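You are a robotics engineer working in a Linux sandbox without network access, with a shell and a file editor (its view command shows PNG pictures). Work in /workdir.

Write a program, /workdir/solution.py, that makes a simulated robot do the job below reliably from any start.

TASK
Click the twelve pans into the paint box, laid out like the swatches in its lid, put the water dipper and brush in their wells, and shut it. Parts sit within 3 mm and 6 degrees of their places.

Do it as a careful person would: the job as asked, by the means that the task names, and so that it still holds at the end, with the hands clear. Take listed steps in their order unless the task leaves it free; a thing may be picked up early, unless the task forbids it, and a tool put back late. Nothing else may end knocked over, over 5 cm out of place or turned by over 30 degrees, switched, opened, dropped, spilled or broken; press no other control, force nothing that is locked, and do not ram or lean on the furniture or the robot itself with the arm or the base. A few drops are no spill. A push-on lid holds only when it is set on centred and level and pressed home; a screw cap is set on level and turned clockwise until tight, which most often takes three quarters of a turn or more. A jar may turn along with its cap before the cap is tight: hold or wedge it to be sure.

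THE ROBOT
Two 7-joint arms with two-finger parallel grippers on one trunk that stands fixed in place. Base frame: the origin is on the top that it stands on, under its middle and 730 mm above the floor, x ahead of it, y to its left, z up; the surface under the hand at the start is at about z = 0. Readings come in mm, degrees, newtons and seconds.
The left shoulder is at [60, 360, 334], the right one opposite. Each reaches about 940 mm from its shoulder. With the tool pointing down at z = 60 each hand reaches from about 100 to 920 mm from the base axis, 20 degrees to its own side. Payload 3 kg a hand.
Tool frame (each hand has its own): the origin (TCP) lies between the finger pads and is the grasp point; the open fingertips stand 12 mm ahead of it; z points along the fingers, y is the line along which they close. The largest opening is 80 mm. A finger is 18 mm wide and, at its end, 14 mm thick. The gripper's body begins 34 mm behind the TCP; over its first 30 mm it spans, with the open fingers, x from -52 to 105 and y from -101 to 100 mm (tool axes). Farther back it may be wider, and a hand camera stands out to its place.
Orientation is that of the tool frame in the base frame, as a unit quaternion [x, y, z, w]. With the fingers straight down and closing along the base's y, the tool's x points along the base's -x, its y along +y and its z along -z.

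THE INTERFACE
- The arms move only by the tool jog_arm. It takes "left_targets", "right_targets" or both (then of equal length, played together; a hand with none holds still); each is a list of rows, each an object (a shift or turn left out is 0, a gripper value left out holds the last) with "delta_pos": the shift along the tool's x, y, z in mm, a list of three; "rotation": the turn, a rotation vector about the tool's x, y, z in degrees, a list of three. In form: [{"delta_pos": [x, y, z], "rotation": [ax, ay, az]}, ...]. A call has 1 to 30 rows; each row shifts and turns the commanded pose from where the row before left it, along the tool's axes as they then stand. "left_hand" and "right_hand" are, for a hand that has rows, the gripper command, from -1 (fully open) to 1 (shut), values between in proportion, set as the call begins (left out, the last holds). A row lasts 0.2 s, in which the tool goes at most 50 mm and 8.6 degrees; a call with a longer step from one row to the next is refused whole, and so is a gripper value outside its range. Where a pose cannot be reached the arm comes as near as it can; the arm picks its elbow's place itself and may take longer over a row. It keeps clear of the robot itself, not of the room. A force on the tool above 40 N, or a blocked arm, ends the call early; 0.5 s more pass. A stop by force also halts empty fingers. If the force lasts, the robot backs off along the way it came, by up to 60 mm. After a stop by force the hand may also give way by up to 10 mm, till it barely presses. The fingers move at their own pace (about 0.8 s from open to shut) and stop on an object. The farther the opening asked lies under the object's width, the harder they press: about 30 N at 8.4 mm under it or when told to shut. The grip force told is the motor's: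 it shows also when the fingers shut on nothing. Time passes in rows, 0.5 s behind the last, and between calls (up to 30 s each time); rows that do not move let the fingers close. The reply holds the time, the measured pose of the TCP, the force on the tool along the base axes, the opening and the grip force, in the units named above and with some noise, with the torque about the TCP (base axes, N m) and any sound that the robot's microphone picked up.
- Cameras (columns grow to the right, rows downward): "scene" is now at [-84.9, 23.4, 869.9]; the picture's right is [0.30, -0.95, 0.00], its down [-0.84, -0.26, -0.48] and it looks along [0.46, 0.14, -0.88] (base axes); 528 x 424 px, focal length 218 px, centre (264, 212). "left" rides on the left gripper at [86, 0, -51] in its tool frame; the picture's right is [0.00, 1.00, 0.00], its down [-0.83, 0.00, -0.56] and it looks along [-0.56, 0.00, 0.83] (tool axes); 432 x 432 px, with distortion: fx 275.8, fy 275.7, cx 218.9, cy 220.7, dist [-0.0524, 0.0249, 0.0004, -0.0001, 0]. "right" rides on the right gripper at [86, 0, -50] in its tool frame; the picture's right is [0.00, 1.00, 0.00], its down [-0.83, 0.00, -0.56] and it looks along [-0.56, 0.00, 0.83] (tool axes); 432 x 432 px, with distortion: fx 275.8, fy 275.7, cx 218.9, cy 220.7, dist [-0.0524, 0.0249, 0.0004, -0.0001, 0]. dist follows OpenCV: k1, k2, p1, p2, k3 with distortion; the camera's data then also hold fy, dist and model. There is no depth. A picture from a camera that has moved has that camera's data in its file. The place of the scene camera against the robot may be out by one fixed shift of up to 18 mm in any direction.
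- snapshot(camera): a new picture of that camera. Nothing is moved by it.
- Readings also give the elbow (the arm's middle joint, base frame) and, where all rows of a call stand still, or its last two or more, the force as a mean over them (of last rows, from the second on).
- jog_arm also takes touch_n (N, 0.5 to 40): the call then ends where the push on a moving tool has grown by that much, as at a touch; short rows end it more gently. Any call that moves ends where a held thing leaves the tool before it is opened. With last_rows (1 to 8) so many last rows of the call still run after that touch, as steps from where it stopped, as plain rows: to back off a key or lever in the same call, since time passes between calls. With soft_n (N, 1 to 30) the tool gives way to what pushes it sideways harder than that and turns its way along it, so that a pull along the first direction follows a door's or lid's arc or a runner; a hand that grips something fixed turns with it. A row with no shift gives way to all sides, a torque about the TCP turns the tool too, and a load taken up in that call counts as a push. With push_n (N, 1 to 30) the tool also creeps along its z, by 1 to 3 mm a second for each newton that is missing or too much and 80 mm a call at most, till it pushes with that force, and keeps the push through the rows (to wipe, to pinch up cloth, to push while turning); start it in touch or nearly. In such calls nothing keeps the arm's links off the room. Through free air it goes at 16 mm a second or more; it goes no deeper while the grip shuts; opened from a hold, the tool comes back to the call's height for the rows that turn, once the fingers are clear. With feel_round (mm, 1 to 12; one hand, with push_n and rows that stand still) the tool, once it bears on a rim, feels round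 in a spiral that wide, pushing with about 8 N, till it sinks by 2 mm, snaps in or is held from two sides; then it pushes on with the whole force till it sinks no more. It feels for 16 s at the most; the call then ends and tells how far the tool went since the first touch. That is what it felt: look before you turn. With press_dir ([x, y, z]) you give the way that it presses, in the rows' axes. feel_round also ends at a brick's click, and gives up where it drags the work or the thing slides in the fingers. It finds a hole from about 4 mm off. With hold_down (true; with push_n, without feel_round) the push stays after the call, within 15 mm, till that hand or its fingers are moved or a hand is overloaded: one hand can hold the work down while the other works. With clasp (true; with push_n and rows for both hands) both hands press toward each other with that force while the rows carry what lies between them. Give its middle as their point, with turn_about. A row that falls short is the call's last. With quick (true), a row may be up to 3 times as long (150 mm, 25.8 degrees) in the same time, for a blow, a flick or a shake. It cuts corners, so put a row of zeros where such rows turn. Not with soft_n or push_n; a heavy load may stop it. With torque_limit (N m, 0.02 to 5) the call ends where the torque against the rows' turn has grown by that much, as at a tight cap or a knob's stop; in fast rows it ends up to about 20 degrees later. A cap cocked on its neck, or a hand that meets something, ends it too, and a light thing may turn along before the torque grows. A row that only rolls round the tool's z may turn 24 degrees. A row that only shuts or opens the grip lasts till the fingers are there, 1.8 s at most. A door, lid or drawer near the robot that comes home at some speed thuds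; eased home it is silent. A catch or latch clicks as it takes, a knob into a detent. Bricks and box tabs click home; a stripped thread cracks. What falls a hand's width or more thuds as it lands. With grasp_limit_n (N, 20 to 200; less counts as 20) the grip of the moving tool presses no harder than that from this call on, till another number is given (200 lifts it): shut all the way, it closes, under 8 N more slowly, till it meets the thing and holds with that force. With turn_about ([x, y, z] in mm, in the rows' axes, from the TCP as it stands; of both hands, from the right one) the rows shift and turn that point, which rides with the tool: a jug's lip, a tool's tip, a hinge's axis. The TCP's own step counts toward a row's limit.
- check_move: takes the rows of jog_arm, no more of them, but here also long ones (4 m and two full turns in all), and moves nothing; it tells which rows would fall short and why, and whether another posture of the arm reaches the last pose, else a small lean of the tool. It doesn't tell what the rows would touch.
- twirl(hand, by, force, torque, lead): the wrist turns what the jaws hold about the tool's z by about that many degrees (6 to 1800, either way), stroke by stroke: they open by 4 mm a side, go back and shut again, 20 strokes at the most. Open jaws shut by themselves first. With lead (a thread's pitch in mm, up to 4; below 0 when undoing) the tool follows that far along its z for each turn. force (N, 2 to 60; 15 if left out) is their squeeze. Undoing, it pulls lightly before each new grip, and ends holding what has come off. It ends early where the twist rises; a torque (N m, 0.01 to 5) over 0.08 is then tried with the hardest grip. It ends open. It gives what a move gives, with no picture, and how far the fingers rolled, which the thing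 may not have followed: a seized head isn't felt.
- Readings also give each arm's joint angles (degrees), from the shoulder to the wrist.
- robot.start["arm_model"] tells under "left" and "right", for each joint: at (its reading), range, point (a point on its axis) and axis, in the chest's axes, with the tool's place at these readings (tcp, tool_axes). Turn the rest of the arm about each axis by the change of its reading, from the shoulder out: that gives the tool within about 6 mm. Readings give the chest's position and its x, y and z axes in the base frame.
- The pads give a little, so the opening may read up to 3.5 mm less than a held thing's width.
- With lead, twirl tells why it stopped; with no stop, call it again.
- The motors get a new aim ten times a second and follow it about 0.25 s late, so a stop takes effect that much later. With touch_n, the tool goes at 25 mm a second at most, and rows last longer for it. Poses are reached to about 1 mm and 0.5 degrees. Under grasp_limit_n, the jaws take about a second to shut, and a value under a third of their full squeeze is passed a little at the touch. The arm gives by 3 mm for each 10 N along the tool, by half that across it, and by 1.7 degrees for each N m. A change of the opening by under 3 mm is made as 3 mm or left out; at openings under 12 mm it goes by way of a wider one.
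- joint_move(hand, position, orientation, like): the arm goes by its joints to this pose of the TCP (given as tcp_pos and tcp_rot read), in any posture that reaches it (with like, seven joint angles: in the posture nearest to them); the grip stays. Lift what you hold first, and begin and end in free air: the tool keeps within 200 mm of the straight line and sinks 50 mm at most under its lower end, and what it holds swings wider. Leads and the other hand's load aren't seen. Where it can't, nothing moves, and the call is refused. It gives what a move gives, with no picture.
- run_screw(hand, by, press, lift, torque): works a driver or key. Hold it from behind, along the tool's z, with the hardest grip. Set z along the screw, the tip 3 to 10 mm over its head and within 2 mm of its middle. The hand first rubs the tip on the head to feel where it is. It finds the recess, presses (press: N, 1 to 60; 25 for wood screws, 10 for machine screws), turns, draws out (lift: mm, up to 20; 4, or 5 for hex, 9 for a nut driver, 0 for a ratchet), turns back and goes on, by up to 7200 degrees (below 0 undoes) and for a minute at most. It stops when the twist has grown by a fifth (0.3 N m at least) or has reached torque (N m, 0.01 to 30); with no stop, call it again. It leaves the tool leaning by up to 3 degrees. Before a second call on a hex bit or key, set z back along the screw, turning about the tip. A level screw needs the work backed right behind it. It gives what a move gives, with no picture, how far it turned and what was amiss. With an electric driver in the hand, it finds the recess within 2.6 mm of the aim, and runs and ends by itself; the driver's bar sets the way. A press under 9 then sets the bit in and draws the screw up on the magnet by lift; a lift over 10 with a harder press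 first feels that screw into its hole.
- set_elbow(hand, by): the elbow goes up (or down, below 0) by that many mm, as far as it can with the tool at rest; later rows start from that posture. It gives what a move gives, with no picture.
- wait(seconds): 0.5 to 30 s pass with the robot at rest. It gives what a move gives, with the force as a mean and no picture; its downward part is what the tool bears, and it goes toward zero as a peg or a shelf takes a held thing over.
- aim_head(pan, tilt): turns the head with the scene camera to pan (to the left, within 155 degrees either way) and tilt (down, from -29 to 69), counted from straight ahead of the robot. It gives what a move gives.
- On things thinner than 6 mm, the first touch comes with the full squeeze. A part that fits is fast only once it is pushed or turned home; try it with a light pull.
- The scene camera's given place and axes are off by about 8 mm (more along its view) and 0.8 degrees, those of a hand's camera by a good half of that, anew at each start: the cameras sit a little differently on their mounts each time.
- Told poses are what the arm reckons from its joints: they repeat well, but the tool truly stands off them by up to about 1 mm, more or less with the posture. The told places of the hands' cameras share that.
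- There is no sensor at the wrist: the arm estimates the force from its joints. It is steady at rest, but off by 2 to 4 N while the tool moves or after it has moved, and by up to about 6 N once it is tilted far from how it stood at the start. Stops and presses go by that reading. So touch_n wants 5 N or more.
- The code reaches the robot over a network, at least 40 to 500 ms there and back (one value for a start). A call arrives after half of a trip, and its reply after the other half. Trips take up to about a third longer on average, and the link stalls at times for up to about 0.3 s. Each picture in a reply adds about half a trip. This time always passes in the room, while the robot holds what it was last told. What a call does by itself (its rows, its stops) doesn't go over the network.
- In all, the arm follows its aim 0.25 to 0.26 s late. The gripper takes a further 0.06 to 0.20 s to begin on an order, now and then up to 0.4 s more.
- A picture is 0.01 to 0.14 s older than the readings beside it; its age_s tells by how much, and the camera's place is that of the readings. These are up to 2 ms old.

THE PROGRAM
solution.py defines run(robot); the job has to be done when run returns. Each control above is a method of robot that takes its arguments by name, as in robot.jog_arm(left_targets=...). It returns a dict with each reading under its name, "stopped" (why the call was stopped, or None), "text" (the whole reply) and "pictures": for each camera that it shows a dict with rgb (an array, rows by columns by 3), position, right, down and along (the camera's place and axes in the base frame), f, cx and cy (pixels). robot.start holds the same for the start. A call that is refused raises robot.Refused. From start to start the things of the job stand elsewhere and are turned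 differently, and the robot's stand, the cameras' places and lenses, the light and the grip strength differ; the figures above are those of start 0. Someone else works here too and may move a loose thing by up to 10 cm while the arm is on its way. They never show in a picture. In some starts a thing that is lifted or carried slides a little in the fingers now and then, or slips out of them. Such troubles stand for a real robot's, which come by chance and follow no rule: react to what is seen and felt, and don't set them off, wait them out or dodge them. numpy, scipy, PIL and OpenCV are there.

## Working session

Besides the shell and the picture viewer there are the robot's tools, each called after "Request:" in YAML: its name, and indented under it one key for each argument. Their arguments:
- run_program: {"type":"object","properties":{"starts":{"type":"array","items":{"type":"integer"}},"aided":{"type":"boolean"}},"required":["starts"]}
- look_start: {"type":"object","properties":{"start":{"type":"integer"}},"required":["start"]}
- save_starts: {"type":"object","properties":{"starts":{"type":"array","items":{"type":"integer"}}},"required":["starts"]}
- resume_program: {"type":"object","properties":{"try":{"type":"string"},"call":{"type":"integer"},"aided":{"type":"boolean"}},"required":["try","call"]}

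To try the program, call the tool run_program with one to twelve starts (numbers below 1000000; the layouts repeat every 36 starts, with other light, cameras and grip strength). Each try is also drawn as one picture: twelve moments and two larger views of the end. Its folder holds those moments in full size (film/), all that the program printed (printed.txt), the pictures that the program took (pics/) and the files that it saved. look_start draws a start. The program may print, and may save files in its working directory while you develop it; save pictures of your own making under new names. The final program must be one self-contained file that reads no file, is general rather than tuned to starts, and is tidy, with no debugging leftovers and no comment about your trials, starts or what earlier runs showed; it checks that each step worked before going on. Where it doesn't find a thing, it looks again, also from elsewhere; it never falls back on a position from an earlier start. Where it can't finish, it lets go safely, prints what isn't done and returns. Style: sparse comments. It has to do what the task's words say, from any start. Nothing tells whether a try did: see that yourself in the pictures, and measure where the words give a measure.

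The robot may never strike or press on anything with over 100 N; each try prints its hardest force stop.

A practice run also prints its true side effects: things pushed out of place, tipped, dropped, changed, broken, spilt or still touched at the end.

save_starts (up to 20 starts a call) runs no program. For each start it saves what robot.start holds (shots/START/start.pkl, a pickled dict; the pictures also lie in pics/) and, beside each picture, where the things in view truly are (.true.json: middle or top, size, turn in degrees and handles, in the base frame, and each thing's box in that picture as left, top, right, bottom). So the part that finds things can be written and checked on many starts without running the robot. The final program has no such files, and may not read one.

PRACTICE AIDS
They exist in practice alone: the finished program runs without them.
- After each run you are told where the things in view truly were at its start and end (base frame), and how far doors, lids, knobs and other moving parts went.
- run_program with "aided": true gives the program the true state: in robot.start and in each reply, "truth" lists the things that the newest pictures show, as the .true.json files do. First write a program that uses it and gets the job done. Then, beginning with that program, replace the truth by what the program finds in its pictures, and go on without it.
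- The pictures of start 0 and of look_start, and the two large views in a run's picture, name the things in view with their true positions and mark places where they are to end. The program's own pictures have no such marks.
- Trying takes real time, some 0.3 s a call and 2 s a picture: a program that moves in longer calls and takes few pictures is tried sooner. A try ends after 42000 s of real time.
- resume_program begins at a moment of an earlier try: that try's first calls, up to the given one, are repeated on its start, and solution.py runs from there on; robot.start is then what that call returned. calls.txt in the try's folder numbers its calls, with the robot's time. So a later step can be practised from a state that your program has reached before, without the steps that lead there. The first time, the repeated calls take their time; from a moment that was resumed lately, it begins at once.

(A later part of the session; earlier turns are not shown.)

```bash
cd /workdir && cat src/f_job.py dev/hook.py dev/build.sh dev/off.py dev/lg.py dev/plan_all.py; cat /tmp/t5.py
```

```text
# Grasps

HOVER = 40.0
GRIP_HEIGHT = {PAN: 12.0, DIPPER: 11.0, BRUSH: 9.7}
SET_DOWN_LEANS = np.arange(-21.0, 46.0, 6.0)
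NUDGES = ((0, 0), (0, 0), (0.7, 0), (-0.7, 0), (0, 0.7), (0, -0.7), (1.4, 0), (-1.4, 0))


def seating_grasps(shape):
    """Tool poses in the part's frame from which it can go straight into its seat, with their costs."""
    spin, along = grid(np.arange(0, 360, 15 if shape is DIPPER else 180),
                       (-14, 2, -30) if shape is BRUSH else (0,)).T
    grasps = pose(turn(EZ, spin) @ DOWN, along[:, None] * EX + GRIP_HEIGHT[shape] * EZ)
    return grasps, np.abs(along - along[0]) / 8


def fetching_grasps(shape, T):
    """Grasps that only serve to bring a part into the open and set it upright, with their costs."""
    skews = (0, -12, 12, -24, 24)
    if shape is PAN:
        frames = [(np.eye(3), 0, 0), (turn(EZ, 90), 0, 1.5), (turn(EX, 90), 0, 3)]
    elif shape is DIPPER:
        frames, skews = [(turn(EZ, spin), 0, 0) for spin in range(0, 180, 15)], (0,)
    else:
        frames = [(np.eye(3), along, abs(along + 14) / 10) for along in (-14, 10, -35, -52)]
        skews += (-40, 40, -55, 55)
    flip, pitch, roll, skew, back, lift = grid(
        (0, 180), np.arange(0, 360, 7.5), (0, -12, 12), skews, (7, 11), (0, 2.5, 5)).T
    up, set_down_ups = T[2, :3], turn(EY, -SET_DOWN_LEANS) @ -EZ
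    skewed, turned = turn(up, skew), turn(EZ, flip) @ turn(EY, pitch) @ turn(EX, roll)
    grasps, costs = [], []
    for frame, along, cost in frames:
        R = skewed @ frame @ turned
        lean, reach = angle_between(R[:, :, 2], -up), back - lift * (R[:, :, 2] @ up)
        tilt_left = angle_between(R[:, None, 2], set_down_ups).min(1)
        total = (cost + lean / 15 + np.abs(roll) / 4 + np.abs(skew) / 5 + (reach - 7) / 3
                 + tilt_left / 6 + 8 * (tilt_left > 40))
        good = (lean < 55) & (reach < TIP)
        grasps.append(backed(pose(R, along * EX + lift[:, None] * up), back[:, None])[good])
        costs.append(total[good])
    return np.concatenate(grasps), np.concatenate(costs)


def width_across(shape, grasps):
    across = np.abs(grasps[..., :3, 1])
    if shape is DIPPER:
        return 2 * (shape.half[0] * norm(across[..., :2]) + shape.half[2] * across[..., 2])
    if shape is BRUSH:
        return (12.5 + 18 * across[..., 0]) / norm(across[..., 1:])
    return 2 * across @ shape.half


def grasp_options(part):
    """Grasps in the part's frame, finger openings, costs, and whether each serves for seating."""
    seating, cheap = seating_grasps(part.shape)
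    fetching, dear = fetching_grasps(part.shape, part.pose)
    grasps, costs = np.concatenate([seating, fetching]), np.r_[cheap, dear + 30]
    direct = np.arange(len(grasps)) < len(seating)
    if part.failures > 1:
        costs = costs + np.random.default_rng(part.failures).uniform(0, 12, len(costs)) + 30 * direct
    width = width_across(part.shape, grasps)
    openings = np.ceil(np.r_[width + 14, width + 6])
    return np.r_[grasps, grasps], openings, np.r_[costs, costs + 6], np.r_[direct, direct]


def lid_sweep(box, along, flip, tilt, aside):
    """Tool poses that take the lid's edge between the open fingers and lead it down."""
    poses = []
    for angle in np.linspace(LID_OPEN + 4, 12, 15):
        lowering = np.clip((110 - angle) / 50, 0, 1)
        corner = apply(lid_frame(box, angle), (along, LID_LENGTH, -LID_DEPTH * (1 - lowering)))
        R = box[:3, :3] @ turn(EX, np.interp(angle, (12, LID_OPEN), (tilt, -tilt))) @ DOWN
        pad = (0, LID_CAGE / 2 * (1 - 2 * lowering), -2)
        poses.append(pose(R @ turn(EY, aside) @ turn(EZ, flip), corner - R @ pad))
    return np.array([backed(poses[0], 45)] + poses + [backed(poses[-1], 45)])


# The job

class Job:
    def __init__(self, robot):
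        self.scene = Scene(robot)
        self.arm, self.camera = self.scene.arm, self.scene.camera
        self.carried = self.held = self.last_place = None
        self.shut = False

    def hold(self, shape, held):
        self.carried, self.held = shape, held
        self.arm.load = shape.block(held)

    def let_go(self, wider):
        self.arm.load = self.carried = None
        self.arm.grip(min(self.arm.opening + wider, 80))

    def pick(self, part):
        """Take a part up; True if the grasp serves for seating it."""
        arm, scene, shape = self.arm, self.scene, part.shape
        grasps, openings, costs, direct = grasp_options(part)
        sizes, size_of = np.unique(openings, return_inverse=True)
        bodies = np.array([hand_blocks(size) for size in sizes])[size_of]
        goals = part.pose @ grasps
        k = arm.begin_any(np.stack([backed(goals, HOVER), goals], 1), costs, bodies, scene.obstacles(part), 1.0)
        if k is None:
            raise Trouble(f'no way to take hold of a {shape.name}')
        note('grasp', 'direct' if direct[k] else 'FETCH', untwist(grasps[k]), 'cost', costs[k], 'lean', angle_between(goals[k][:3, 2], -EZ), arm.joints)  #D
        arm.grip(openings[k])
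        view = self.camera.shoot()
        fit = fit_part([view, part.views[0]], shape, part.pose, (1, 1, 0.5, 0.3, 0.3, 2), scene.occluders(part))
        note('  hover', untwist(inv(part.pose) @ fit.pose), fit.match, fit.pose[:3, 3])  #D
        if not scene.borne_out(part, fit.pose, view):
            raise Trouble(f'the {shape.name} does not lie as it did')
        goal = fit.pose @ grasps[k]
        arm.move(backed(goal, 24))
        goal = shifted(goal, np.clip(arm.command[:3, 3] - arm.tool[:3, 3], -1, 1) * 0.5)
        if not any(arm.move(goal, step=5, touch_n=8) or norm(arm.tool[:3, 3] - goal[:3, 3]) < 2 for _ in range(2)):
            arm.move(backed(arm.command, HOVER))
            raise Trouble(f'the fingers met something on their way to a {shape.name}')
        arm.grip(0)
        width = width_across(shape, grasps[k])
        note('  gripped', arm.opening, width, arm.tool[:3, 3] - goal[:3, 3])  #D
        if arm.opening < 7:
            arm.grip(openings[k])
            arm.move(backed(arm.command, HOVER))
            raise Trouble(f'the fingers missed a {shape.name}')
        held = inv(arm.tool) @ fit.pose
        if shape is DIPPER:
            held = pose(swing(-EZ, held[:3, 2]) @ DOWN, held[:3, 3])
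        if shape is BRUSH and not direct[k]:
            held = pose(swing(held[:3, 0], held[:3, 0] * (1, 0, 1))) @ held
        scene.parts.remove(part)
        self.hold(shape, pose(held[:3, :3], held[:3, 3] * (1, 0, 1)))
        arm.move(shifted(backed(arm.command, 4), 4 * EZ), backed(arm.command, HOVER), step=12)
        return direct[k] and abs(arm.opening + 0.8 - width) < 2.5

    def set_down(self):
        """Put the held part, as upright as the grasp allows, on a free place within easy reach."""
        arm, scene, shape = self.arm, self.scene, self.carried
        spots = apply(scene.board, grid(np.arange(-330, 331, 30), np.arange(-105, 136, 30), [0]))
        room = np.minimum(distance_to(spots, np.array(scene.loose_blocks() + list(ROBOT_FEET))).min(1),
                          distance_to(spots + 40 * EZ, np.array(scene.box_blocks())).min(1) - 35)
        stretch = norm(spots[:, :2] - arm.model.shoulder[:2])
        awkward = (np.maximum(norm(shape.half) + 50 - room, 0) / 2 + np.maximum(np.abs(stretch - 520) - 170, 0) / 5
                   + norm(spots - arm.tool[:3, 3]) / 100)
        spot, yaw, lean = grid(np.argsort(awkward)[:12], np.arange(0, 360, 30), SET_DOWN_LEANS).T
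        spot = spot.astype(int)
        R = turn(EZ, yaw) @ DOWN @ turn(EY, lean) @ self.held[:3, :3]
        rests = pose(R, spots[spot] + shape.depth(R)[:, None] * EZ)
        goals = rests @ inv(self.held)
        costs = awkward[spot] + angle_between(R[:, :, 2], EZ) / 3
        paths = np.stack([shifted(goals, HOVER * EZ), shifted(goals, 3 * EZ)], 1)
        k = arm.begin_any(paths, costs, arm.body(min(arm.opening + 14, 80)), scene.obstacles(), 2.0)
        if k is None:
            raise Trouble(f'no place to set a {shape.name} down')
        note('set down', rests[k][:3, 3], 'lean', lean[k], 'tilt', angle_between(R[k, :, 2], EZ))  #D
        self.last_place = rests[k][:3, 3]
        arm.move(shifted(goals[k], 12 * EZ), step=15)
        arm.touch(-EZ, 13, step=2)
        self.let_go(14)
        arm.move(shifted(backed(arm.command, HOVER), 5 * EZ), step=15)

    def measure_held(self, view):
        """Find the part between the fingers, where it may have slid."""
        shape, tool = self.carried, view.tool
        axes, guess = tool[:3, :3], tool @ self.held
        still = fit_part([view], shape, guess, (0.4, 0.6, 0.15, 0.3, 0.8, 1), axes=axes, reaches=(1.6, 1, 1))
        turned = tool @ pose(turn(EY, np.arange(-45, 46, 5.0))) @ self.held
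        shifts = grid(np.arange(-9, 9.1, 1.5), [0], np.arange(-4.5, 9.1, 1.5)) @ axes.T
        slid = search_part([view], shape, turned, shifts, (4, 0.6, 4, 1, 10, 2), axes=axes)
        note('  held', untwist(pose(DOWN) @ self.held), 'still', untwist(inv(guess) @ still.pose), np.array(still[1:]), 'slid', untwist(inv(guess) @ slid.pose), np.array(slid[1:]))  #D
        fit = slid if slid.evidence > still.evidence + 8 else still
        if fit.evidence < 15:
            raise Trouble(f'the {shape.name} cannot be made out between the fingers')
        self.hold(shape, inv(tool) @ fit.pose)

    def carry_over(self, seat):
        """Bring the held part over its seat; tell the seat's pose in the box as it will be entered."""
        arm, scene = self.arm, self.scene
        homes = seat.pose @ pose(turn(EZ, [0] if seat.shape is BRUSH else [0, 180]))
        goals = scene.box @ homes @ inv(self.held)
        paths = np.stack([shifted(goals, 20 * scene.box[:3, 2]), goals], 1)
        costs = np.abs((inv(scene.box) @ goals @ self.camera.mount)[:, 0, 3]) / 60
        k = arm.begin_any(paths, costs, arm.body(), np.array(scene.furniture()), 1.0)
        if k is None:
            raise Trouble(f'no way to carry a {seat.shape.name} to its well')
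        return homes[k]

    def insert(self, seat):
        """Lower the held part into its seat, looking and feeling for the way in."""
        arm, scene, shape = self.arm, self.scene, seat.shape
        home = self.carry_over(seat)
        arm.sounds = ''
        for nudge in NUDGES:
            view = self.camera.shoot()
            if not scene.track_box(view, [shape.block(view.tool @ self.held, 1.0)]):
                scene.regain_box()
                home = self.carry_over(seat)
                continue
            self.measure_held(view)
            up = scene.box[:3, 2]
            goal = scene.box @ shifted(home, (*nudge, 0)) @ inv(self.held)
            tips = apply(inv(scene.box) @ goal, [(-9, 0, TIP), (9, 0, TIP)])[:, 2].min()
            if angle_between(goal[:3, 2], -up) > 12 or tips < -2.8:
                raise Trouble(f'the {shape.name} has slid too far in the fingers')
            above = shifted(goal, up * (WELL_DEPTH + 2))
            height = max(dot(arm.command[:3, 3] - above[:3, 3], up), 3)
            arm.move(shifted(above, up * height), above, step=6)
            arm.settle(above, 0.25)
            note('  above', (arm.tool[:3, 3] - above[:3, 3]) @ scene.box[:3, :3], rotvec(above[:3, :3].T @ arm.tool[:3, :3]))  #D
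            for _ in range(2):
                arm.touch(-up, dot(arm.tool[:3, 3] - goal[:3, 3], up) + 1.0)
                left = dot(arm.tool[:3, 3] - goal[:3, 3], up)
                note('  touch', (arm.tool[:3, 3] - goal[:3, 3]) @ scene.box[:3, :3], arm.force)  #D
                if left < WELL_DEPTH - 1.7:
                    return
            note('  BLOCKED', nudge)  #D
            if abs(left - WELL_DEPTH) < 1.5:
                self.hold(shape, shifted(self.held, (left - WELL_DEPTH) * EZ))
            arm.move(shifted(arm.command, 6 * up), step=6)
        raise Trouble(f'a {shape.name} would not go into its well')

    def press_on(self, point, sound, limit):
        """Press on a point of the box with shut fingertips; tell how high above it they were stopped."""
        arm, box = self.arm, self.scene.box
        up = box[:3, 2]
        goal = pose(swing(arm.command[:3, 2], -up) @ arm.command[:3, :3], apply(box, point) + TIP * up)
        arm.move(shifted(goal, 10 * up), step=15)
        arm.grip(0)
        arm.move(shifted(goal, 5 * up))
        for _ in range(2):
            arm.touch(-up, dot(arm.tool[:3, 3] - goal[:3, 3], up) + 4, step=1.5)
            height = dot(arm.tool[:3, 3] - goal[:3, 3], up)
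            if height < 2.5:
                break
        note('  top', height, arm.sounds)  #D
        if height < 4:
            arm.press(-up, sound, limit)
        arm.move(shifted(goal, 30 * up), step=15)
        return height

    def is_seated(self, k, views):
        scene, (shape, home) = self.scene, SEATS[k]
        others = [SEATS[j].shape.block(scene.box @ SEATS[j].pose) for j in scene.filled - {k}]
        deck = block((*-BOX_HALF, -BOX_HEIGHT), (*BOX_HALF, -1), scene.box)
        fit = fit_part(views, shape, scene.box @ home, (1, 0.5, 1, 2, 2, 2), others + [deck], scene.box[:3, :3])
        off = untwist(inv(scene.box @ home) @ fit.pose)
        note('  seated', k, off, np.array(fit[1:]))  #D
        return fit.evidence > 15 * len(views) and norm(off[:3]) < 2.6 and norm(off[3:]) < 6

    def stow(self, part):
        """One attempt at bringing a part nearer to its seat."""
        arm, scene, shape = self.arm, self.scene, part.shape
        self.last_place = part.pose[:3, 3]
        facing = part.pose[:3, 2] * (1, 1, 0) * 0.7 + EZ
        if part.failures:
            facing = facing + 0.4 * turn(EZ, 130 * part.failures) @ EX
        scene.review(scene.look(self.last_place, 180 if shape is BRUSH else 145, facing))
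        if part not in scene.parts:
            return
        k, doubt = scene.seats_for_pans().get(part, (None, np.inf)) if shape is PAN else (scene.free_seats(shape)[0], 0)
        note('STOW', shape.name, k, doubt, part.pose[:3, 3], len(part.colours), 't', arm.reading['t'])  #D
        if part.colours and doubt > 0.5 * (1 + part.failures * (PAN not in scene.missing())):
            raise Trouble('the colour of a pan is in doubt')
        if not self.pick(part) or np.isinf(doubt):
            return self.set_down()
        self.insert(SEATS[k])
        self.let_go(5)
        self.last_place = apply(scene.box, SEATS[k].pose[:3, 3])
        arm.move(shifted(arm.command, scene.box[:3, 2] * (16 if shape is PAN else 45)), step=10)
        if shape is PAN:
            self.press_on(SEATS[k].pose[:3, 3] + shape.half[2] * EZ, 'snap', 34)
        arm.grip(80)
        view = self.camera.shoot()
        scene.track_box(view, [shape.block(scene.box @ SEATS[k].pose)])
        if 'snap' in arm.sounds or self.is_seated(k, [view]):
            scene.filled.add(k)
        self.is_seated(k, [view])  #D

    def recover(self):
        """Free the hand after a step that failed."""
        arm = self.arm
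        if arm.load is not None:
            try:
                arm.move(shifted(arm.command, 20 * EZ), step=10)
                self.set_down()
            except Dropped:
                pass
        if arm.load is None:
            if self.carried:
                self.last_place, self.carried = np.r_[arm.tool[:2, 3], 13.0], None
            arm.move(shifted(arm.command, 15 * EZ))
            arm.grip(80)

    def find_missing(self):
        """Look where a part was last, then on the box, then everywhere."""
        scene, near = self.scene, self.last_place
        by_box = near is not None and distance_to(near, np.array(scene.box_blocks())).min() < 40
        if near is not None:
            scene.review(scene.look(near, 240))
        if scene.missing() and by_box:
            scene.search_box(near)
        for _ in range(2):
            if scene.missing():
                scene.review(scene.survey())
        if scene.missing() and not by_box:
            scene.search_box(scene.box[:3, 3] if near is None else near)

    def next_part(self):
        scene = self.scene
        wanted = list(scene.seats_for_pans()) + [
            part for part in scene.parts if part.shape is not PAN and scene.free_seats(part.shape)]
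        origin = scene.box[:3, 3] if self.last_place is None else self.last_place
        return min((part for part in wanted if part.failures < 6), default=None, key=lambda part: (
            (PAN, DIPPER, BRUSH).index(part.shape), part.failures, norm(part.pose[:3, 3] - origin)))

    def fill(self):
        scene, fruitless = self.scene, 0
        for _ in range(70):
            if scene.missing() and fruitless < 2:
                self.find_missing()
                fruitless += bool(scene.missing())
            part = self.next_part()
            if part is None:
                return
            try:
                self.stow(part)
            except Trouble as trouble:
                print(f'Trying again: {trouble}.')
                part.failures += 1
                self.recover()

    def inspect(self):
        """Look the filled box over, and strike off what does not sit in its seat."""
        scene = self.scene
        doubtful = set(scene.filled)
        for lean in (0, 20, -20):
            for view in scene.look(scene.box[:3, 3], 200, scene.box[:3, :3] @ turn(EX, lean) @ EZ):
                if not scene.track_box(view):
                    scene.regain_box()
                doubtful = {k for k in doubtful if not self.is_seated(k, [view])}
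            if not doubtful:
                break
        scene.filled -= doubtful
        return not doubtful

    def shut_lid(self):
        arm, scene = self.arm, self.scene
        ways = grid((-45, 45, -75, 75), (0, 180), (30, 20), (0, -15, 15, -30, 30))
        costs = np.abs(ways) @ (0.1, 0, -0.3, 0.1)
        for _ in range(3):
            paths = np.array([lid_sweep(scene.box, *way) for way in ways])
            arm.grip(LID_CAGE)
            around = np.array(scene.furniture() + [base_block(scene.box)])
            k = arm.begin_any(paths, costs, arm.body(), around, 2.0)
            if k is None:
                raise Trouble('the lid is out of reach')
            note('lid', ways[k], arm.joints)  #D
            arm.sounds = ''
            arm.move(*paths[k, 1:], step=11)
            scene.lid_angle = 0.0
            height = self.press_on(np.array([0, 14 - BOX_HALF[1], LID_DEPTH]), 'click', 32)
            self.shut = abs(height) < 4 and 'click' in arm.sounds
            if self.shut:
                return
            scene.lid_angle = LID_OPEN
        raise Trouble('the lid did not click shut')

    def work(self):
        self.scene.explore()
        for _ in range(3):
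            self.fill()
            if self.inspect():
                break
        if len(self.scene.filled) == len(SEATS):
            self.shut_lid()

    def withdraw(self):
        arm = self.arm
        if arm.load is not None:
            arm.load = None
            arm.touch(-EZ, arm.tool[2, 3], step=4)
            self.let_go(10)
        arm.move(shifted(backed(arm.command, 40), EZ * max(120 - arm.command[2, 3], 0)))

    def undone(self):
        counts = ((shape.name, len(self.scene.free_seats(shape))) for shape in (PAN, DIPPER, BRUSH))
        return [f'{n} {name} not in place' for name, n in counts if n] + ['lid not shut'] * (not self.shut)


def run(robot):
    job = Job(robot)
    for step in (lambda: park_right_arm(robot), job.work, job.withdraw):
        try:
            step()
        except (Trouble, robot.Refused) as trouble:
            print(f'Stopped: {trouble}.')
    print('Not done: ' + ', '.join(job.undone()) + '.' if job.undone() else 'The paint box is filled and shut.')


import pickle as _pk, time as _tm, traceback as _tb
np.set_printoptions(suppress=True,precision=2,linewidth=250)
_NOTES=open('notes.txt','w')
def note(*a):
    _NOTES.write('[%d] '%(len(REC.log)-1)+' '.join('%.2f'%x if isinstance(x,(float,np.floating)) else str(x) for x in a)+'\n'); _NOTES.flush()
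_print=print
def print(*a):
    note('PRINT',*a); _print(*a)
class _Rec:
    def __init__(s, r):
        s._r=r; s.start=r.start; s.Refused=r.Refused; s.log=[('start',{},r.start)]
    def __getattr__(s, name):
        f=getattr(s._r,name)
        def call(**kw):
            try: out=f(**kw)
            except s.Refused as e:
                s.log.append((name,kw,str(e))); note('   REFUSED',name,str(e)[:200]); raise
            s.log.append((name,kw,out))
            ex=[x[:200] for x in out['text'].split('\n') if not x.startswith(('left_','right_','t:','chest','head','taken','left joints','right joints','every row')) and 'changed by as much' not in x]
            if ex: note('   call',name,ex)
            return out
        return call
_run=run
def run(robot):
    r=_Rec(robot); t=_tm.process_time(); w=_tm.time(); globals()['REC']=r
    try: _run(r)
    except Exception:
        print(_tb.format_exc()[-900:])
    finally:
        _pk.dump(r.log,open('log.pkl','wb'))
        print('cpu %.0f s, wall %.0f s, %d calls, %d pictures'%(_tm.process_time()-t,_tm.time()-w,len(r.log),sum(l[0]=='snapshot' for l in r.log)))
#!/bin/bash
cd /workdir
python3 - "$1" <<'P'
import sys,glob,re
s='\n\n\n'.join(open(f).read().strip('\n') for f in sorted(glob.glob('src/*.py')))+'\n'
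if sys.argv[1]=='final': s=''.join(l for l in s.splitlines(True) if not l.rstrip().endswith('#D'))
else: s+=open('dev/hook.py').read()
open('solution.py','w').write(s); compile(s,'solution.py','exec'); print(len(s.splitlines()),'lines')
P
"""offline: load the sources and rebuild views from a log"""
import pickle,sys,re,glob,numpy as np
sys.path.insert(0,'/workdir/dev')
from sheet import sheet
np.set_printoptions(suppress=True,precision=2,linewidth=170)
for _f in sorted(glob.glob('/workdir/src/*.py')):
    exec(compile(open(_f).read(),_f,'exec'),globals())
class FakeRobot:
    def __init__(s,start): s.start=start
class Log:
    def __init__(s,run,corr=None):
        s.L=pickle.load(open(f'/workdir/runs/{run}/log.pkl','rb'))
        s.robot=FakeRobot(s.L[0][2]); s.arm=Arm(s.robot,None); s.cam=Camera(s.robot,s.arm)
        s.snaps=[i for i,l in enumerate(s.L) if l[0]=='snapshot']
        for i in s.snaps:
            s.arm.reading=s.reading(i); s.cam.mounts.append(inv(s.arm.tool)@told_pose(s.L[i][2]['pictures']['left']))
        if corr is not None: s.cam.correction=twist(np.array(corr))
    def reading(s,i):
        while not(isinstance(s.L[i][2],dict) and 'left_tcp_pos' in s.L[i][2]): i-=1
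        return s.L[i][2]
    def view(s,i):
        v=View(s.L[i][2]['pictures']['left'],s.cam,s.reading(i)['left_opening']); v.i=i; v.raw=s.L[i][2]['pictures']['left']['rgb']; return v
    def truth(s,upto):
        tr={}
        for l in s.L[:upto+1]:
            if isinstance(l[2],dict):
                for t in l[2].get('truth',[]): tr[t['name']]=t
        return tr
CORR={'009_start15':[2.81,1.39,4.27,0.21,0.12,0.22],'009_start0':[-4.24,1.83,-1.68,-0.43,-0.66,-0.07]}
BOX={'009_start15':[559.84,208.13,19.62,-2.63,0.94,36.49],'009_start0':[441.73,217.22,19.13,-2.56,0.74,39.55]}
def draw(v,shape,T,size=160,mm=50,lines=True):
    c=v.project(T[:3,3]); z=v.focal[0]/v.local(T[:3,3])[2]; k=size/(mm*z)
    M=np.array([[k,0,size/2-k*c[0]],[0,k,size/2-k*c[1]]])
    im=cv2.warpAffine(v.raw,M,(size,size),flags=cv2.INTER_CUBIC)
    if lines:
        P,_,_,w=shape.edges(T,v.eye)
        for p,wi,kd in zip(v.project(P),w,shape.kinds):
            if wi>0: cv2.circle(im,tuple(np.round((M@np.r_[p,1])*16).astype(int)),14,(0,255,255) if kd==PAINT else (255,0,255),-1,cv2.LINE_AA,4)
    return im
def note(*a): print(*['%.2f'%x if isinstance(x,(float,np.floating)) else x for x in a])
import pickle,sys,numpy as np
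sys.path.insert(0,'/workdir/dev')
from sheet import sheet
def load(run): return pickle.load(open(f'/workdir/runs/{run}/log.pkl','rb'))
if __name__=='__main__':
    L=load(sys.argv[1]); snaps=[i for i,l in enumerate(L) if l[0]=='snapshot']
    idx=eval(sys.argv[2]); cols=int(sys.argv[3]); sc=float(sys.argv[4])
    sheet([list(L[i][2]['pictures'].values())[0]['rgb'] for i in idx], sys.argv[5] if len(sys.argv)>5 else 'v/a.png', cols, sc, idx)
import sys,time,json; sys.path.insert(0,'/workdir/dev')
from off import *
def truth_scene(s):
    st=pickle.load(open(f'/workdir/shots/{s}/start.pkl','rb')); tr={}
    for f in glob.glob(f'/workdir/shots/{s}/**/*.true.json',recursive=True):
        j=json.load(open(f))
        for t in (j if isinstance(j,list) else j.get('things',j.get('truth'))): tr[t['name']]=t
    sc=Scene(FakeRobot(st)); b=tr['paint box']
    def bad(c): return sum(((np.abs(np.array(t['centre'][:2])-c)<BOARD_HALF).all())!=(t['foot_top_z'][0]>4) for n,t in tr.items() if ('pan' in n or 'dip' in n or 'brush' in n) and t['tilt']<3)+abs(c[0]-b['centre'][0])/1000
    sc.board=pose(p=(*min(grid((450,500,550),(10,60)),key=bad),8))
    sc.box=pose(turn(EX,-b['tilt'])@turn(EZ,b['yaw']),np.array(b['centre'])+7*EZ)
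    for n,t in tr.items():
        sh=PAN if 'pan' in n else DIPPER if 'dipper' in n else BRUSH if 'brush' in n else None
        if sh:
            p=Part(sh); R=turn(EZ,t['yaw']); p.name=n; p.tilt=t['tilt']
            if t['tilt']>80: R=R@turn(EY,90)
            elif t['tilt']>3: R=turn(EX,-t['tilt'])@R
            p.pose=pose(R,(*t['centre'][:2],t['foot_top_z'][0]+sh.depth(R))); sc.parts.append(p)
    return sc
if __name__=='__main__':
  for s in range(36):
    sc=truth_scene(s); arm=sc.arm; out=[]; t0=time.time(); n=len(sc.parts)
    for p in sorted(sc.parts,key=lambda p:((PAN,DIPPER,BRUSH).index(p.shape),norm(p.pose[:3,3]-sc.box[:3,3]))):
        G,O,C,D=grasp_options(p); sizes,so=np.unique(O,return_inverse=True); B=np.array([hand_blocks(x) for x in sizes])[so]; goals=p.pose@G
        r=next(arm.choices(np.stack([backed(goals,HOVER),goals],1),C,B,sc.obstacles(p),1.0),None)
        if r is None: out.append('NONE %s %s t%d'%(p.name[:6],p.pose[:2,3],p.tilt))
        elif not D[r[0]]: out.append('f' if C[r[0]]<39 else '%s %s t%d c%.0f l%.0f'%(p.name[:6],p.pose[:2,3],p.tilt,C[r[0]]-30,angle_between(goals[r[0]][:3,2],-EZ)))
        sc.parts.remove(p)
    ways=grid((-45, 45, -75, 75), (0, 180), (30, 20), (0, -15, 15, -30, 30)); paths=np.array([lid_sweep(sc.box,*w) for w in ways])
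    L=[ways[i].astype(int).tolist() for i,q in arm.choices(paths,np.abs(ways) @ (0.1, 0, -0.3, 0.1),hand_blocks(46),np.array(sc.furniture()+[base_block(sc.box)]),2.0)]
    print(s,n,'%.1fs'%(time.time()-t0),'lid',len(L),L[:1],'|'.join(out))
import sys; sys.path.insert(0,'/workdir/dev')
from off import *
g=Log('010_start1',[2.97,0.95,0.9,0.12,-0.03,-0.27])
ims=[];labs=[]
for l in open('/workdir/runs/010_start1/notes.txt'):
    m=re.match(r'\[(\d+)\]   held \[(.*?)\]',l)
    if m:
        i=int(m[1]); held=pose(DOWN)@twist(np.array(m[2].split(),float)); v=g.view(i); sh=PAN if v.opening<31 else DIPPER
        ims+=[draw(v,sh,v.tool@held,300,60,False),draw(v,sh,v.tool@held,300,60)]; labs+=[i,'']
sheet(ims[:24],'v/a.png',6,1,labs[:24])
```

```bash
cd /workdir && grep -n -E "held|STOW|touch|top |seated|gripped|PRINT|grasp|set down|above" runs/010_start1/notes.txt | head -150 | cut -c1-230
```

```text
20:[52] STOW pan 11 0.00 [403.37 242.44   6.05] 4 t 69.80
21:[54] grasp direct [  0.   0.  12. 180.  -0.   0.] cost 0.00 lean 0.01 [  9.6   9.7   7.3 161.5  -7.4   8.9 -56.1]
23:[60]   gripped 28.90 30.00 [0.16 0.4  0.66]
25:[67]   held [   0.3     0.    -12.97   -0.19    0.03 -179.91] still [-0.33 -0.13  0.06 -0.02  0.58 -0.16] [64.03  0.3 ] slid [-3.74 -0.04 -2.14 -0.04  3.76  0.06] [68.19  0.23]
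26:[73]   above [ 0.1  -0.07  0.42] [-0.26 -0.   -0.09]
27:[74]   touch [-0.01 -0.15  1.22] [-0.3 -1.  -0.8]
28:[80]   top 1.44 
35:[88]   seated 11 [ 0.03 -0.04  0.01 -0.12 -1.4   0.24] [71.09  0.72]
38:[93] STOW pan 0 0.00 [270.11  61.92  14.4 ] 4 t 116.30
39:[95] grasp direct [  0.   0.  12. 180.  -0.   0.] cost 0.00 lean 0.00 [ 50.4   7.8   3.7 161.6  -3.3  10.4   9.6]
41:[101]   gripped 29.30 30.00 [-0.05  0.2  -0.02]
43:[108]   held [   0.06    0.    -11.92   -0.29   -0.12 -179.72] still [-0.41 -0.04  0.08  0.03  0.34  0.19] [33.53  0.35] slid [ 5.48  0.1  -8.86 -0.01  5.5   0.41] [50.29  0.35]
44:[114]   above [-0.28  0.24 -0.23] [ 0.1   0.01 -0.17]
45:[115]   touch [-0.09 -0.17 -1.43] [ 0.7 -0.3 -0.8]
46:[122]   top 6.63 
48:[126]   seated 0 [-0.32 -0.29  0.51  0.39  0.02 -0.36] [28.82  0.04]
49:[126]   seated 0 [-0.32 -0.29  0.51  0.39  0.02 -0.36] [28.82  0.04]
52:[131] STOW pan 7 0.00 [575.22 183.88  11.55] 4 t 154.40
53:[133] grasp FETCH [  1.14   2.33   9.12 167.66   1.16 -10.99] cost 36.40 lean 8.70 [ 10.9  25.9   7.1 132.3  11.8  16.2  21.1]
55:[139]   gripped 30.40 32.54 [ 0.1   0.06 -0.16]
56:[144] set down [120.   -95.    17.71] lean -9.00 tilt 11.90
60:[155] STOW pan 7 0.00 [120.39 -95.73  15.94] 2 t 183.00
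61:[159] grasp direct [  0.   0.  12. 180.  -0.   0.] cost 0.00 lean 0.00 [ 76.7  17.1   4.9 144.3  -3.8  19.   -4.5]
63:[165]   gripped 29.30 30.00 [-0.51 -0.25  0.2 ]
65:[172]   held [ -0.35   0.   -12.27  -0.37   0.35 179.92] still [-0.17 -0.02  0.01 -0.    0.23 -0.01] [32.15  0.4 ] slid [  4.83   0.3  -10.5   -0.04   2.64   0.36] [52.3   0.19]
66:[174]   above [ 0.21 -0.03  0.37] [-0.03 -0.14 -0.12]
67:[175]   touch [ 0.2  -0.24 -1.23] [-0.4  0.6 -0.5]
68:[182]   top 6.17 
70:[186]   seated 7 [ 0.02  0.27  0.36 -0.1   0.27 -0.01] [27.53  0.04]
71:[186]   seated 7 [ 0.02  0.27  0.36 -0.1   0.27 -0.01] [27.53  0.04]
73:[189] STOW pan 5 0.00 [554.05 249.04   6.3 ] 5 t 220.50
74:[191] grasp direct [  0.   0.  12. 180.  -0.   0.] cost 0.00 lean 0.01 [ 12.5  23.1   0.1 135.4   0.   21.2 -17.2]
76:[197]   gripped 29.30 30.00 [0.39 0.44 0.16]
78:[204]   held [  -0.4     0.    -12.31   -0.14   -0.03 -179.95] still [-0.2  -0.17  0.03  0.01  0.36  0.05] [39.4   0.13] slid [ 6.6  -0.31 -8.41  0.16  4.71  0.04] [55.92  0.25]
79:[208]   above [-0.1  -0.18 -0.14] [-0.18 -0.04  0.09]
80:[209]   touch [-0.31  0.04 -0.53] [ 0.5 -0.6 -0.6]
81:[216]   top 6.16 
83:[220]   seated 5 [ 0.75 -0.26  0.81  0.14  0.23 -0.18] [32.43  0.07]
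84:[220]   seated 5 [ 0.75 -0.26  0.81  0.14  0.23 -0.18] [32.43  0.07]
87:[225] STOW pan 1 0.00 [208.01  65.05  14.2 ] 4 t 261.10
88:[227] grasp direct [  0.   0.  12. 180.  -0.   0.] cost 0.00 lean 0.00 [ 51.2   4.6  10.3 167.5  -6.8   7.9 -51.5]
90:[233]   gripped 29.30 30.00 [-0.12 -0.22  0.32]
92:[240]   held [ -0.14   0.   -12.28  -0.14   0.05 179.79] still [-0.17 -0.06  0.03  0.01  0.6   0.08] [33.42  0.34] slid [  3.78   0.16 -10.83  -0.09   4.21   0.31] [61.58  0.32]
93:[241]   above [ 0.04 -0.1  -0.05] [ 0.2   0.22 -0.17]
94:[242]   touch [ 0.05 -0.01 -0.45] [-0.9 -0.6  0. ]
95:[249]   top 1.62 
103:[258]   seated 1 [ 0.29  0.07 -0.41 -0.06 -0.34  0.26] [82.15  0.8 ]
106:[263] STOW pan 3 0.00 [680.79  74.31  14.54] 3 t 301.70
107:[265] grasp direct [  0.   0.  12. 180.  -0.   0.] cost 0.00 lean 0.00 [ 22.5  43.8   2.6  94.4  -2.9  42.  -23.7]
109:[271]   gripped 29.30 30.00 [-0.47  0.32  0.35]
111:[278]   held [  0.4    0.   -12.04  -0.29   0.07 179.87] still [-0.26  0.06  0.05  0.04  0.49  0.3 ] [41.81  0.42] slid [ 5.82  0.34 -9.2  -0.03  4.75  0.38] [59.02  0.28]
112:[282]   above [ 0.27 -0.   -0.27] [ 0.13  0.28 -0.09]
113:[283]   touch [-0.42  0.28 -0.87] [ 0.3 -0.6 -0.8]
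114:[290]   top 6.25 
116:[294]   seated 3 [ 0.05  0.2   0.33 -0.4   0.02 -0.77] [1.67 0.06]
117:[294]   seated 3 [ 0.05  0.2   0.33 -0.4   0.02 -0.77] [1.67 0.06]
125:[309] STOW pan 3 2.63 [461.91  55.3   37.33] 1 t 361.20
126:[309] PRINT Trying again: the colour of a pan is in doubt.
132:[326] STOW pan 9 0.00 [659.53 225.42   6.63] 2 t 403.10
133:[328] grasp direct [  0.   0.  12. 180.  -0.   0.] cost 0.00 lean 0.00 [ 12.6  35.    0.1 112.5  -0.5  32.2  -4.8]
135:[334]   gripped 29.30 30.00 [0.1  0.12 0.27]
137:[341]   held [  -0.17    0.    -12.38    0.34    0.09 -179.92] still [-0.43  0.03  0.09  0.    0.75  0.02] [44.84  0.36] slid [-3.56 -0.03 -1.87  0.11  3.91  0.28] [49.86  0.34]
138:[347]   above [-0.5   0.34  0.11] [ 0.1  -0.27 -0.08]
139:[348]   touch [-0.1   0.33  1.51] [ 0. -1. -1.]
140:[354]   top 1.50 
147:[362]   seated 9 [ 0.13 -0.03 -0.02  0.15  1.01 -0.15] [57.68  0.51]
150:[367] STOW pan 8 0.00 [760.7   96.23  14.35] 4 t 446.40
151:[371] grasp direct [  0.   0.  12. 180.  -0.   0.] cost 0.00 lean 0.00 [ 18.5  55.7   3.   72.1  -3.3  52.4 -65.2]
153:[377]   gripped 29.30 30.00 [-0.12 -0.26  0.32]
155:[384]   held [  -0.22    0.    -12.25    0.4     0.11 -179.82] still [-0.49 -0.05  0.09 -0.    0.52 -0.03] [39.59  0.4 ] slid [-3.53  0.01 -1.88 -0.05  4.76 -0.12] [44.03  0.39]
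156:[389]   above [ 0.15 -0.14 -0.25] [ 0.16 -0.09 -0.07]
157:[390]   touch [-0.25  0.05  1.25] [-0.1  0.2 -0.3]
158:[396]   top 1.51 
165:[404]   seated 8 [ 0.19  0.04 -0.21  0.    0.13  0.23] [77.61  0.77]
167:[409] STOW pan 10 0.00 [766.68 161.23  14.18] 5 t 494.60
168:[411] grasp direct [  0.   0.  12.   0. 180.   0.] cost 0.00 lean 0.01 [16.5 52.7 -1.  77.8  1.  49.7 56.2]
170:[417]   gripped 29.30 30.00 [-0.19  0.01  0.5 ]
172:[424]   held [  0.26   0.   -12.    -0.1   -0.01   0.31] still [ 0.22  0.04  0.03 -0.   -0.57  0.02] [51.96  0.41] slid [ -0.34  -0.04 -13.42   0.05  -9.47   0.17] [56.24  0.16]
173:[426]   above [-0.13  0.14  0.82] [-0.01 -0.23 -0.06]
174:[427]   touch [-0.33 -0.07  1.22] [-1.6 -1.3  0.1]
175:[433]   top 1.49 
182:[441]   seated 10 [ 0.1  -0.01 -0.08  0.04  0.7   0.06] [75.96  0.71]
185:[446] STOW pan 6 0.00 [114.81 100.96  13.98] 5 t 534.60
186:[448] grasp FETCH [   3.5     0.     11.06   -0.   -150.     -0.  ] cost 33.94 lean 30.01 [ 50.4   1.7  15.6 169.4  74.6  30.9  17.3]
188:[454]   gripped 29.30 30.00 [-0.08  0.65 -0.04]
189:[456]    call joint_move ['stopped (left hand): the held thing left the tool; the commanded pose is now the measured one']
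190:[456] PRINT Trying again: the part slipped out of the fingers.
199:[464] STOW pan 6 0.00 [161.55  60.31  14.15] 2 t 555.40
200:[468] grasp direct [  0.   0.  12. 180.  -0.   0.] cost 0.00 lean 0.00 [ 45.2   3.7  22.7 169.6 -11.3   7.3 -74.9]
202:[474]   gripped 29.30 30.00 [0.33 0.72 0.13]
204:[481]   held [  0.61   0.   -12.02  -0.08  -0.15 179.85] still [-0.18 -0.01  0.02  0.01  0.44  0.03] [39.89  0.39] slid [-3.27  0.01 -2.04  0.17  4.02  0.55] [44.01  0.39]
205:[484]   above [-0.02 -0.03  0.19] [ 0.06  0.12 -0.17]
206:[485]   touch [ 0.09 -0.14  1.39] [-0.7 -1.2  1. ]
207:[491]   top 1.49 
215:[500]   seated 6 [ 0.02 -0.01 -0.11  0.11  1.07  0.35] [70.78  0.56]
217:[505] STOW pan 2 0.00 [114.48 235.52   5.65] 3 t 603.50
218:[505] PRINT Trying again: no way to take hold of a pan.
220:[512] STOW pan 4 0.00 [63.96 57.28 11.62] 5 t 612.20
221:[512] PRINT Trying again: no way to take hold of a pan.
223:[517] STOW pan 4 0.00 [63.98 57.33 11.87] 6 t 619.10
224:[519] grasp FETCH [ -3.51   7.12   8.17 119.32 -62.89  65.25] cost 45.55 lean 37.34 [ 62.2   7.3  10.5 164.   82.1  36.5   7.9]
226:[525]   gripped 18.20 32.85 [ 0.45 -0.11  0.17]
227:[530] set down [150.    -5.    18.71] lean 45.00 tilt 14.84
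230:[540] STOW pan 4 0.00 [146.6   -2.64  15.91] 2 t 645.10
231:[544] grasp FETCH [ -0.    -0.     7.    18.82 179.01   0.  ] cost 32.90 lean 0.00 [ 62.3   9.6  11.7 159.8 -10.4  11.1 -48.9]
233:[550]   gripped 32.30 33.29 [-0.45 -0.24  0.5 ]
234:[555] set down [150.   -35.    15.12] lean 3.00 tilt 2.83
238:[566] STOW pan 4 0.00 [149.31 -35.4   14.58] 2 t 673.60
239:[570] grasp FETCH [  0.     0.     7.   179.01 -18.82  -0.  ] cost 32.90 lean 0.00 [ 63.2  13.1  11.5 153.9 -12.1  13.6 -64.5]
241:[576]   gripped 31.90 33.29 [-0.4  -0.26  0.17]
242:[581] set down [150.   -65.    15.07] lean -3.00 tilt 2.87
246:[593] STOW pan 4 0.00 [149.29 -65.47  14.51] 2 t 703.20
248:[597] grasp FETCH [  0.     0.     7.   179.01 -18.82  -0.  ] cost 32.90 lean 0.00 [ 64.9  16.   11.  148.8 -11.4  15.7 -64.1]
250:[603]   gripped 32.30 33.29 [-0.1   0.37 -0.13]
251:[608] set down [150.   -65.    15.15] lean -3.00 tilt 3.06
255:[619] STOW pan 4 0.00 [150.09 -64.78  15.89] 2 t 732.10
256:[623] grasp FETCH [ -0.    -0.     7.    18.82 179.01   0.  ] cost 32.90 lean 0.00 [ 65.3  15.6  10.7 148.8 -11.2  16.2 -64.2]
258:[629]   gripped 32.30 33.29 [-0.19  0.29 -0.27]
259:[634] set down [180.   -65.    15.13] lean 3.00 tilt 2.83
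264:[644] STOW pan 4 0.00 [179.96 -65.18  14.62] 2 t 760.40
265:[648] grasp direct [  0.   0.  12. 180.  -0.   0.] cost 0.00 lean 0.00 [ 62.   15.6  10.4 147.7  -9.7  17.2 -57. ]
267:[654]   gripped 29.30 30.00 [-0.25  0.41 -0.14]
269:[661]   held [  -0.05    0.    -11.87    0.06   -0.02 -179.98] still [-0.15 -0.07  0.02 -0.03  0.55 -0.18] [40.13  0.35] slid [-3.63  0.06 -2.15 -0.1   2.85 -0.16] [45.92  0.35]
270:[666]   above [0.1  0.12 0.04] [-0.19  0.1   0.09]
271:[667]   touch [-0.41  0.44  1.55] [-0.3 -0.2 -0.1]
272:[673]   top 1.70 
279:[681]   seated 4 [-0.22 -0.   -0.21  0.08 -0.09  0.05] [78.1  0.7]
282:[684] STOW pan 3 2.01 [454.65  56.71  26.96] 1 t 806.00
283:[684] PRINT Trying again: the colour of a pan is in doubt.
288:[702] STOW pan 2 0.00 [114.64 235.47   5.91] 4 t 856.10
289:[702] PRINT Trying again: no way to take hold of a pan.
291:[709] STOW pan 2 0.00 [114.63 235.53   5.9 ] 5 t 868.70
292:[709] PRINT Trying again: no way to take hold of a pan.
295:[716] STOW pan 3 2.26 [454.6   56.54  26.33] 2 t 877.20
296:[716] PRINT Trying again: the colour of a pan is in doubt.
310:[763] STOW pan 3 inf [449.13  57.29  39.17] 0 t 971.60
311:[767] grasp FETCH [ -6.76   0.     1.81 142.8   -0.   109.58] cost 36.74 lean 15.01 [ 71.4  18.8 -30.1 147.1  -7.    5.3  48.8]
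313:[770] PRINT Trying again: the pan does not lie as it did.
315:[777] STOW pan 2 0.00 [114.36 235.18   5.65] 9 t 986.50
316:[777] PRINT Trying again: no way to take hold of a pan.
318:[784] STOW pan 2 0.00 [114.61 235.25   5.63] 10 t 994.00
319:[784] PRINT Trying again: no way to take hold of a pan.
325:[819] STOW pan 3 2.32 [461.89  54.71  37.66] 1 t 1037.50
326:[819] PRINT Trying again: the colour of a pan is in doubt.
328:[824] STOW pan 3 1.42 [453.67  57.25  32.85] 1 t 1043.20
329:[824] PRINT Trying again: the colour of a pan is in doubt.
335:[859] STOW pan 3 2.38 [462.1   54.73  37.61] 1 t 1085.00
336:[859] PRINT Trying again: the colour of a pan is in doubt.
338:[864] STOW pan 3 inf [458.82  57.82  33.24] 0 t 1090.70
339:[866] grasp FETCH [ -6.98  -0.27   6.38 166.3   -0.    68.88] cost 37.59 lean 11.65 [  20.4   21.3   13.5  132.5   10.3   32.5 -158. ]
```

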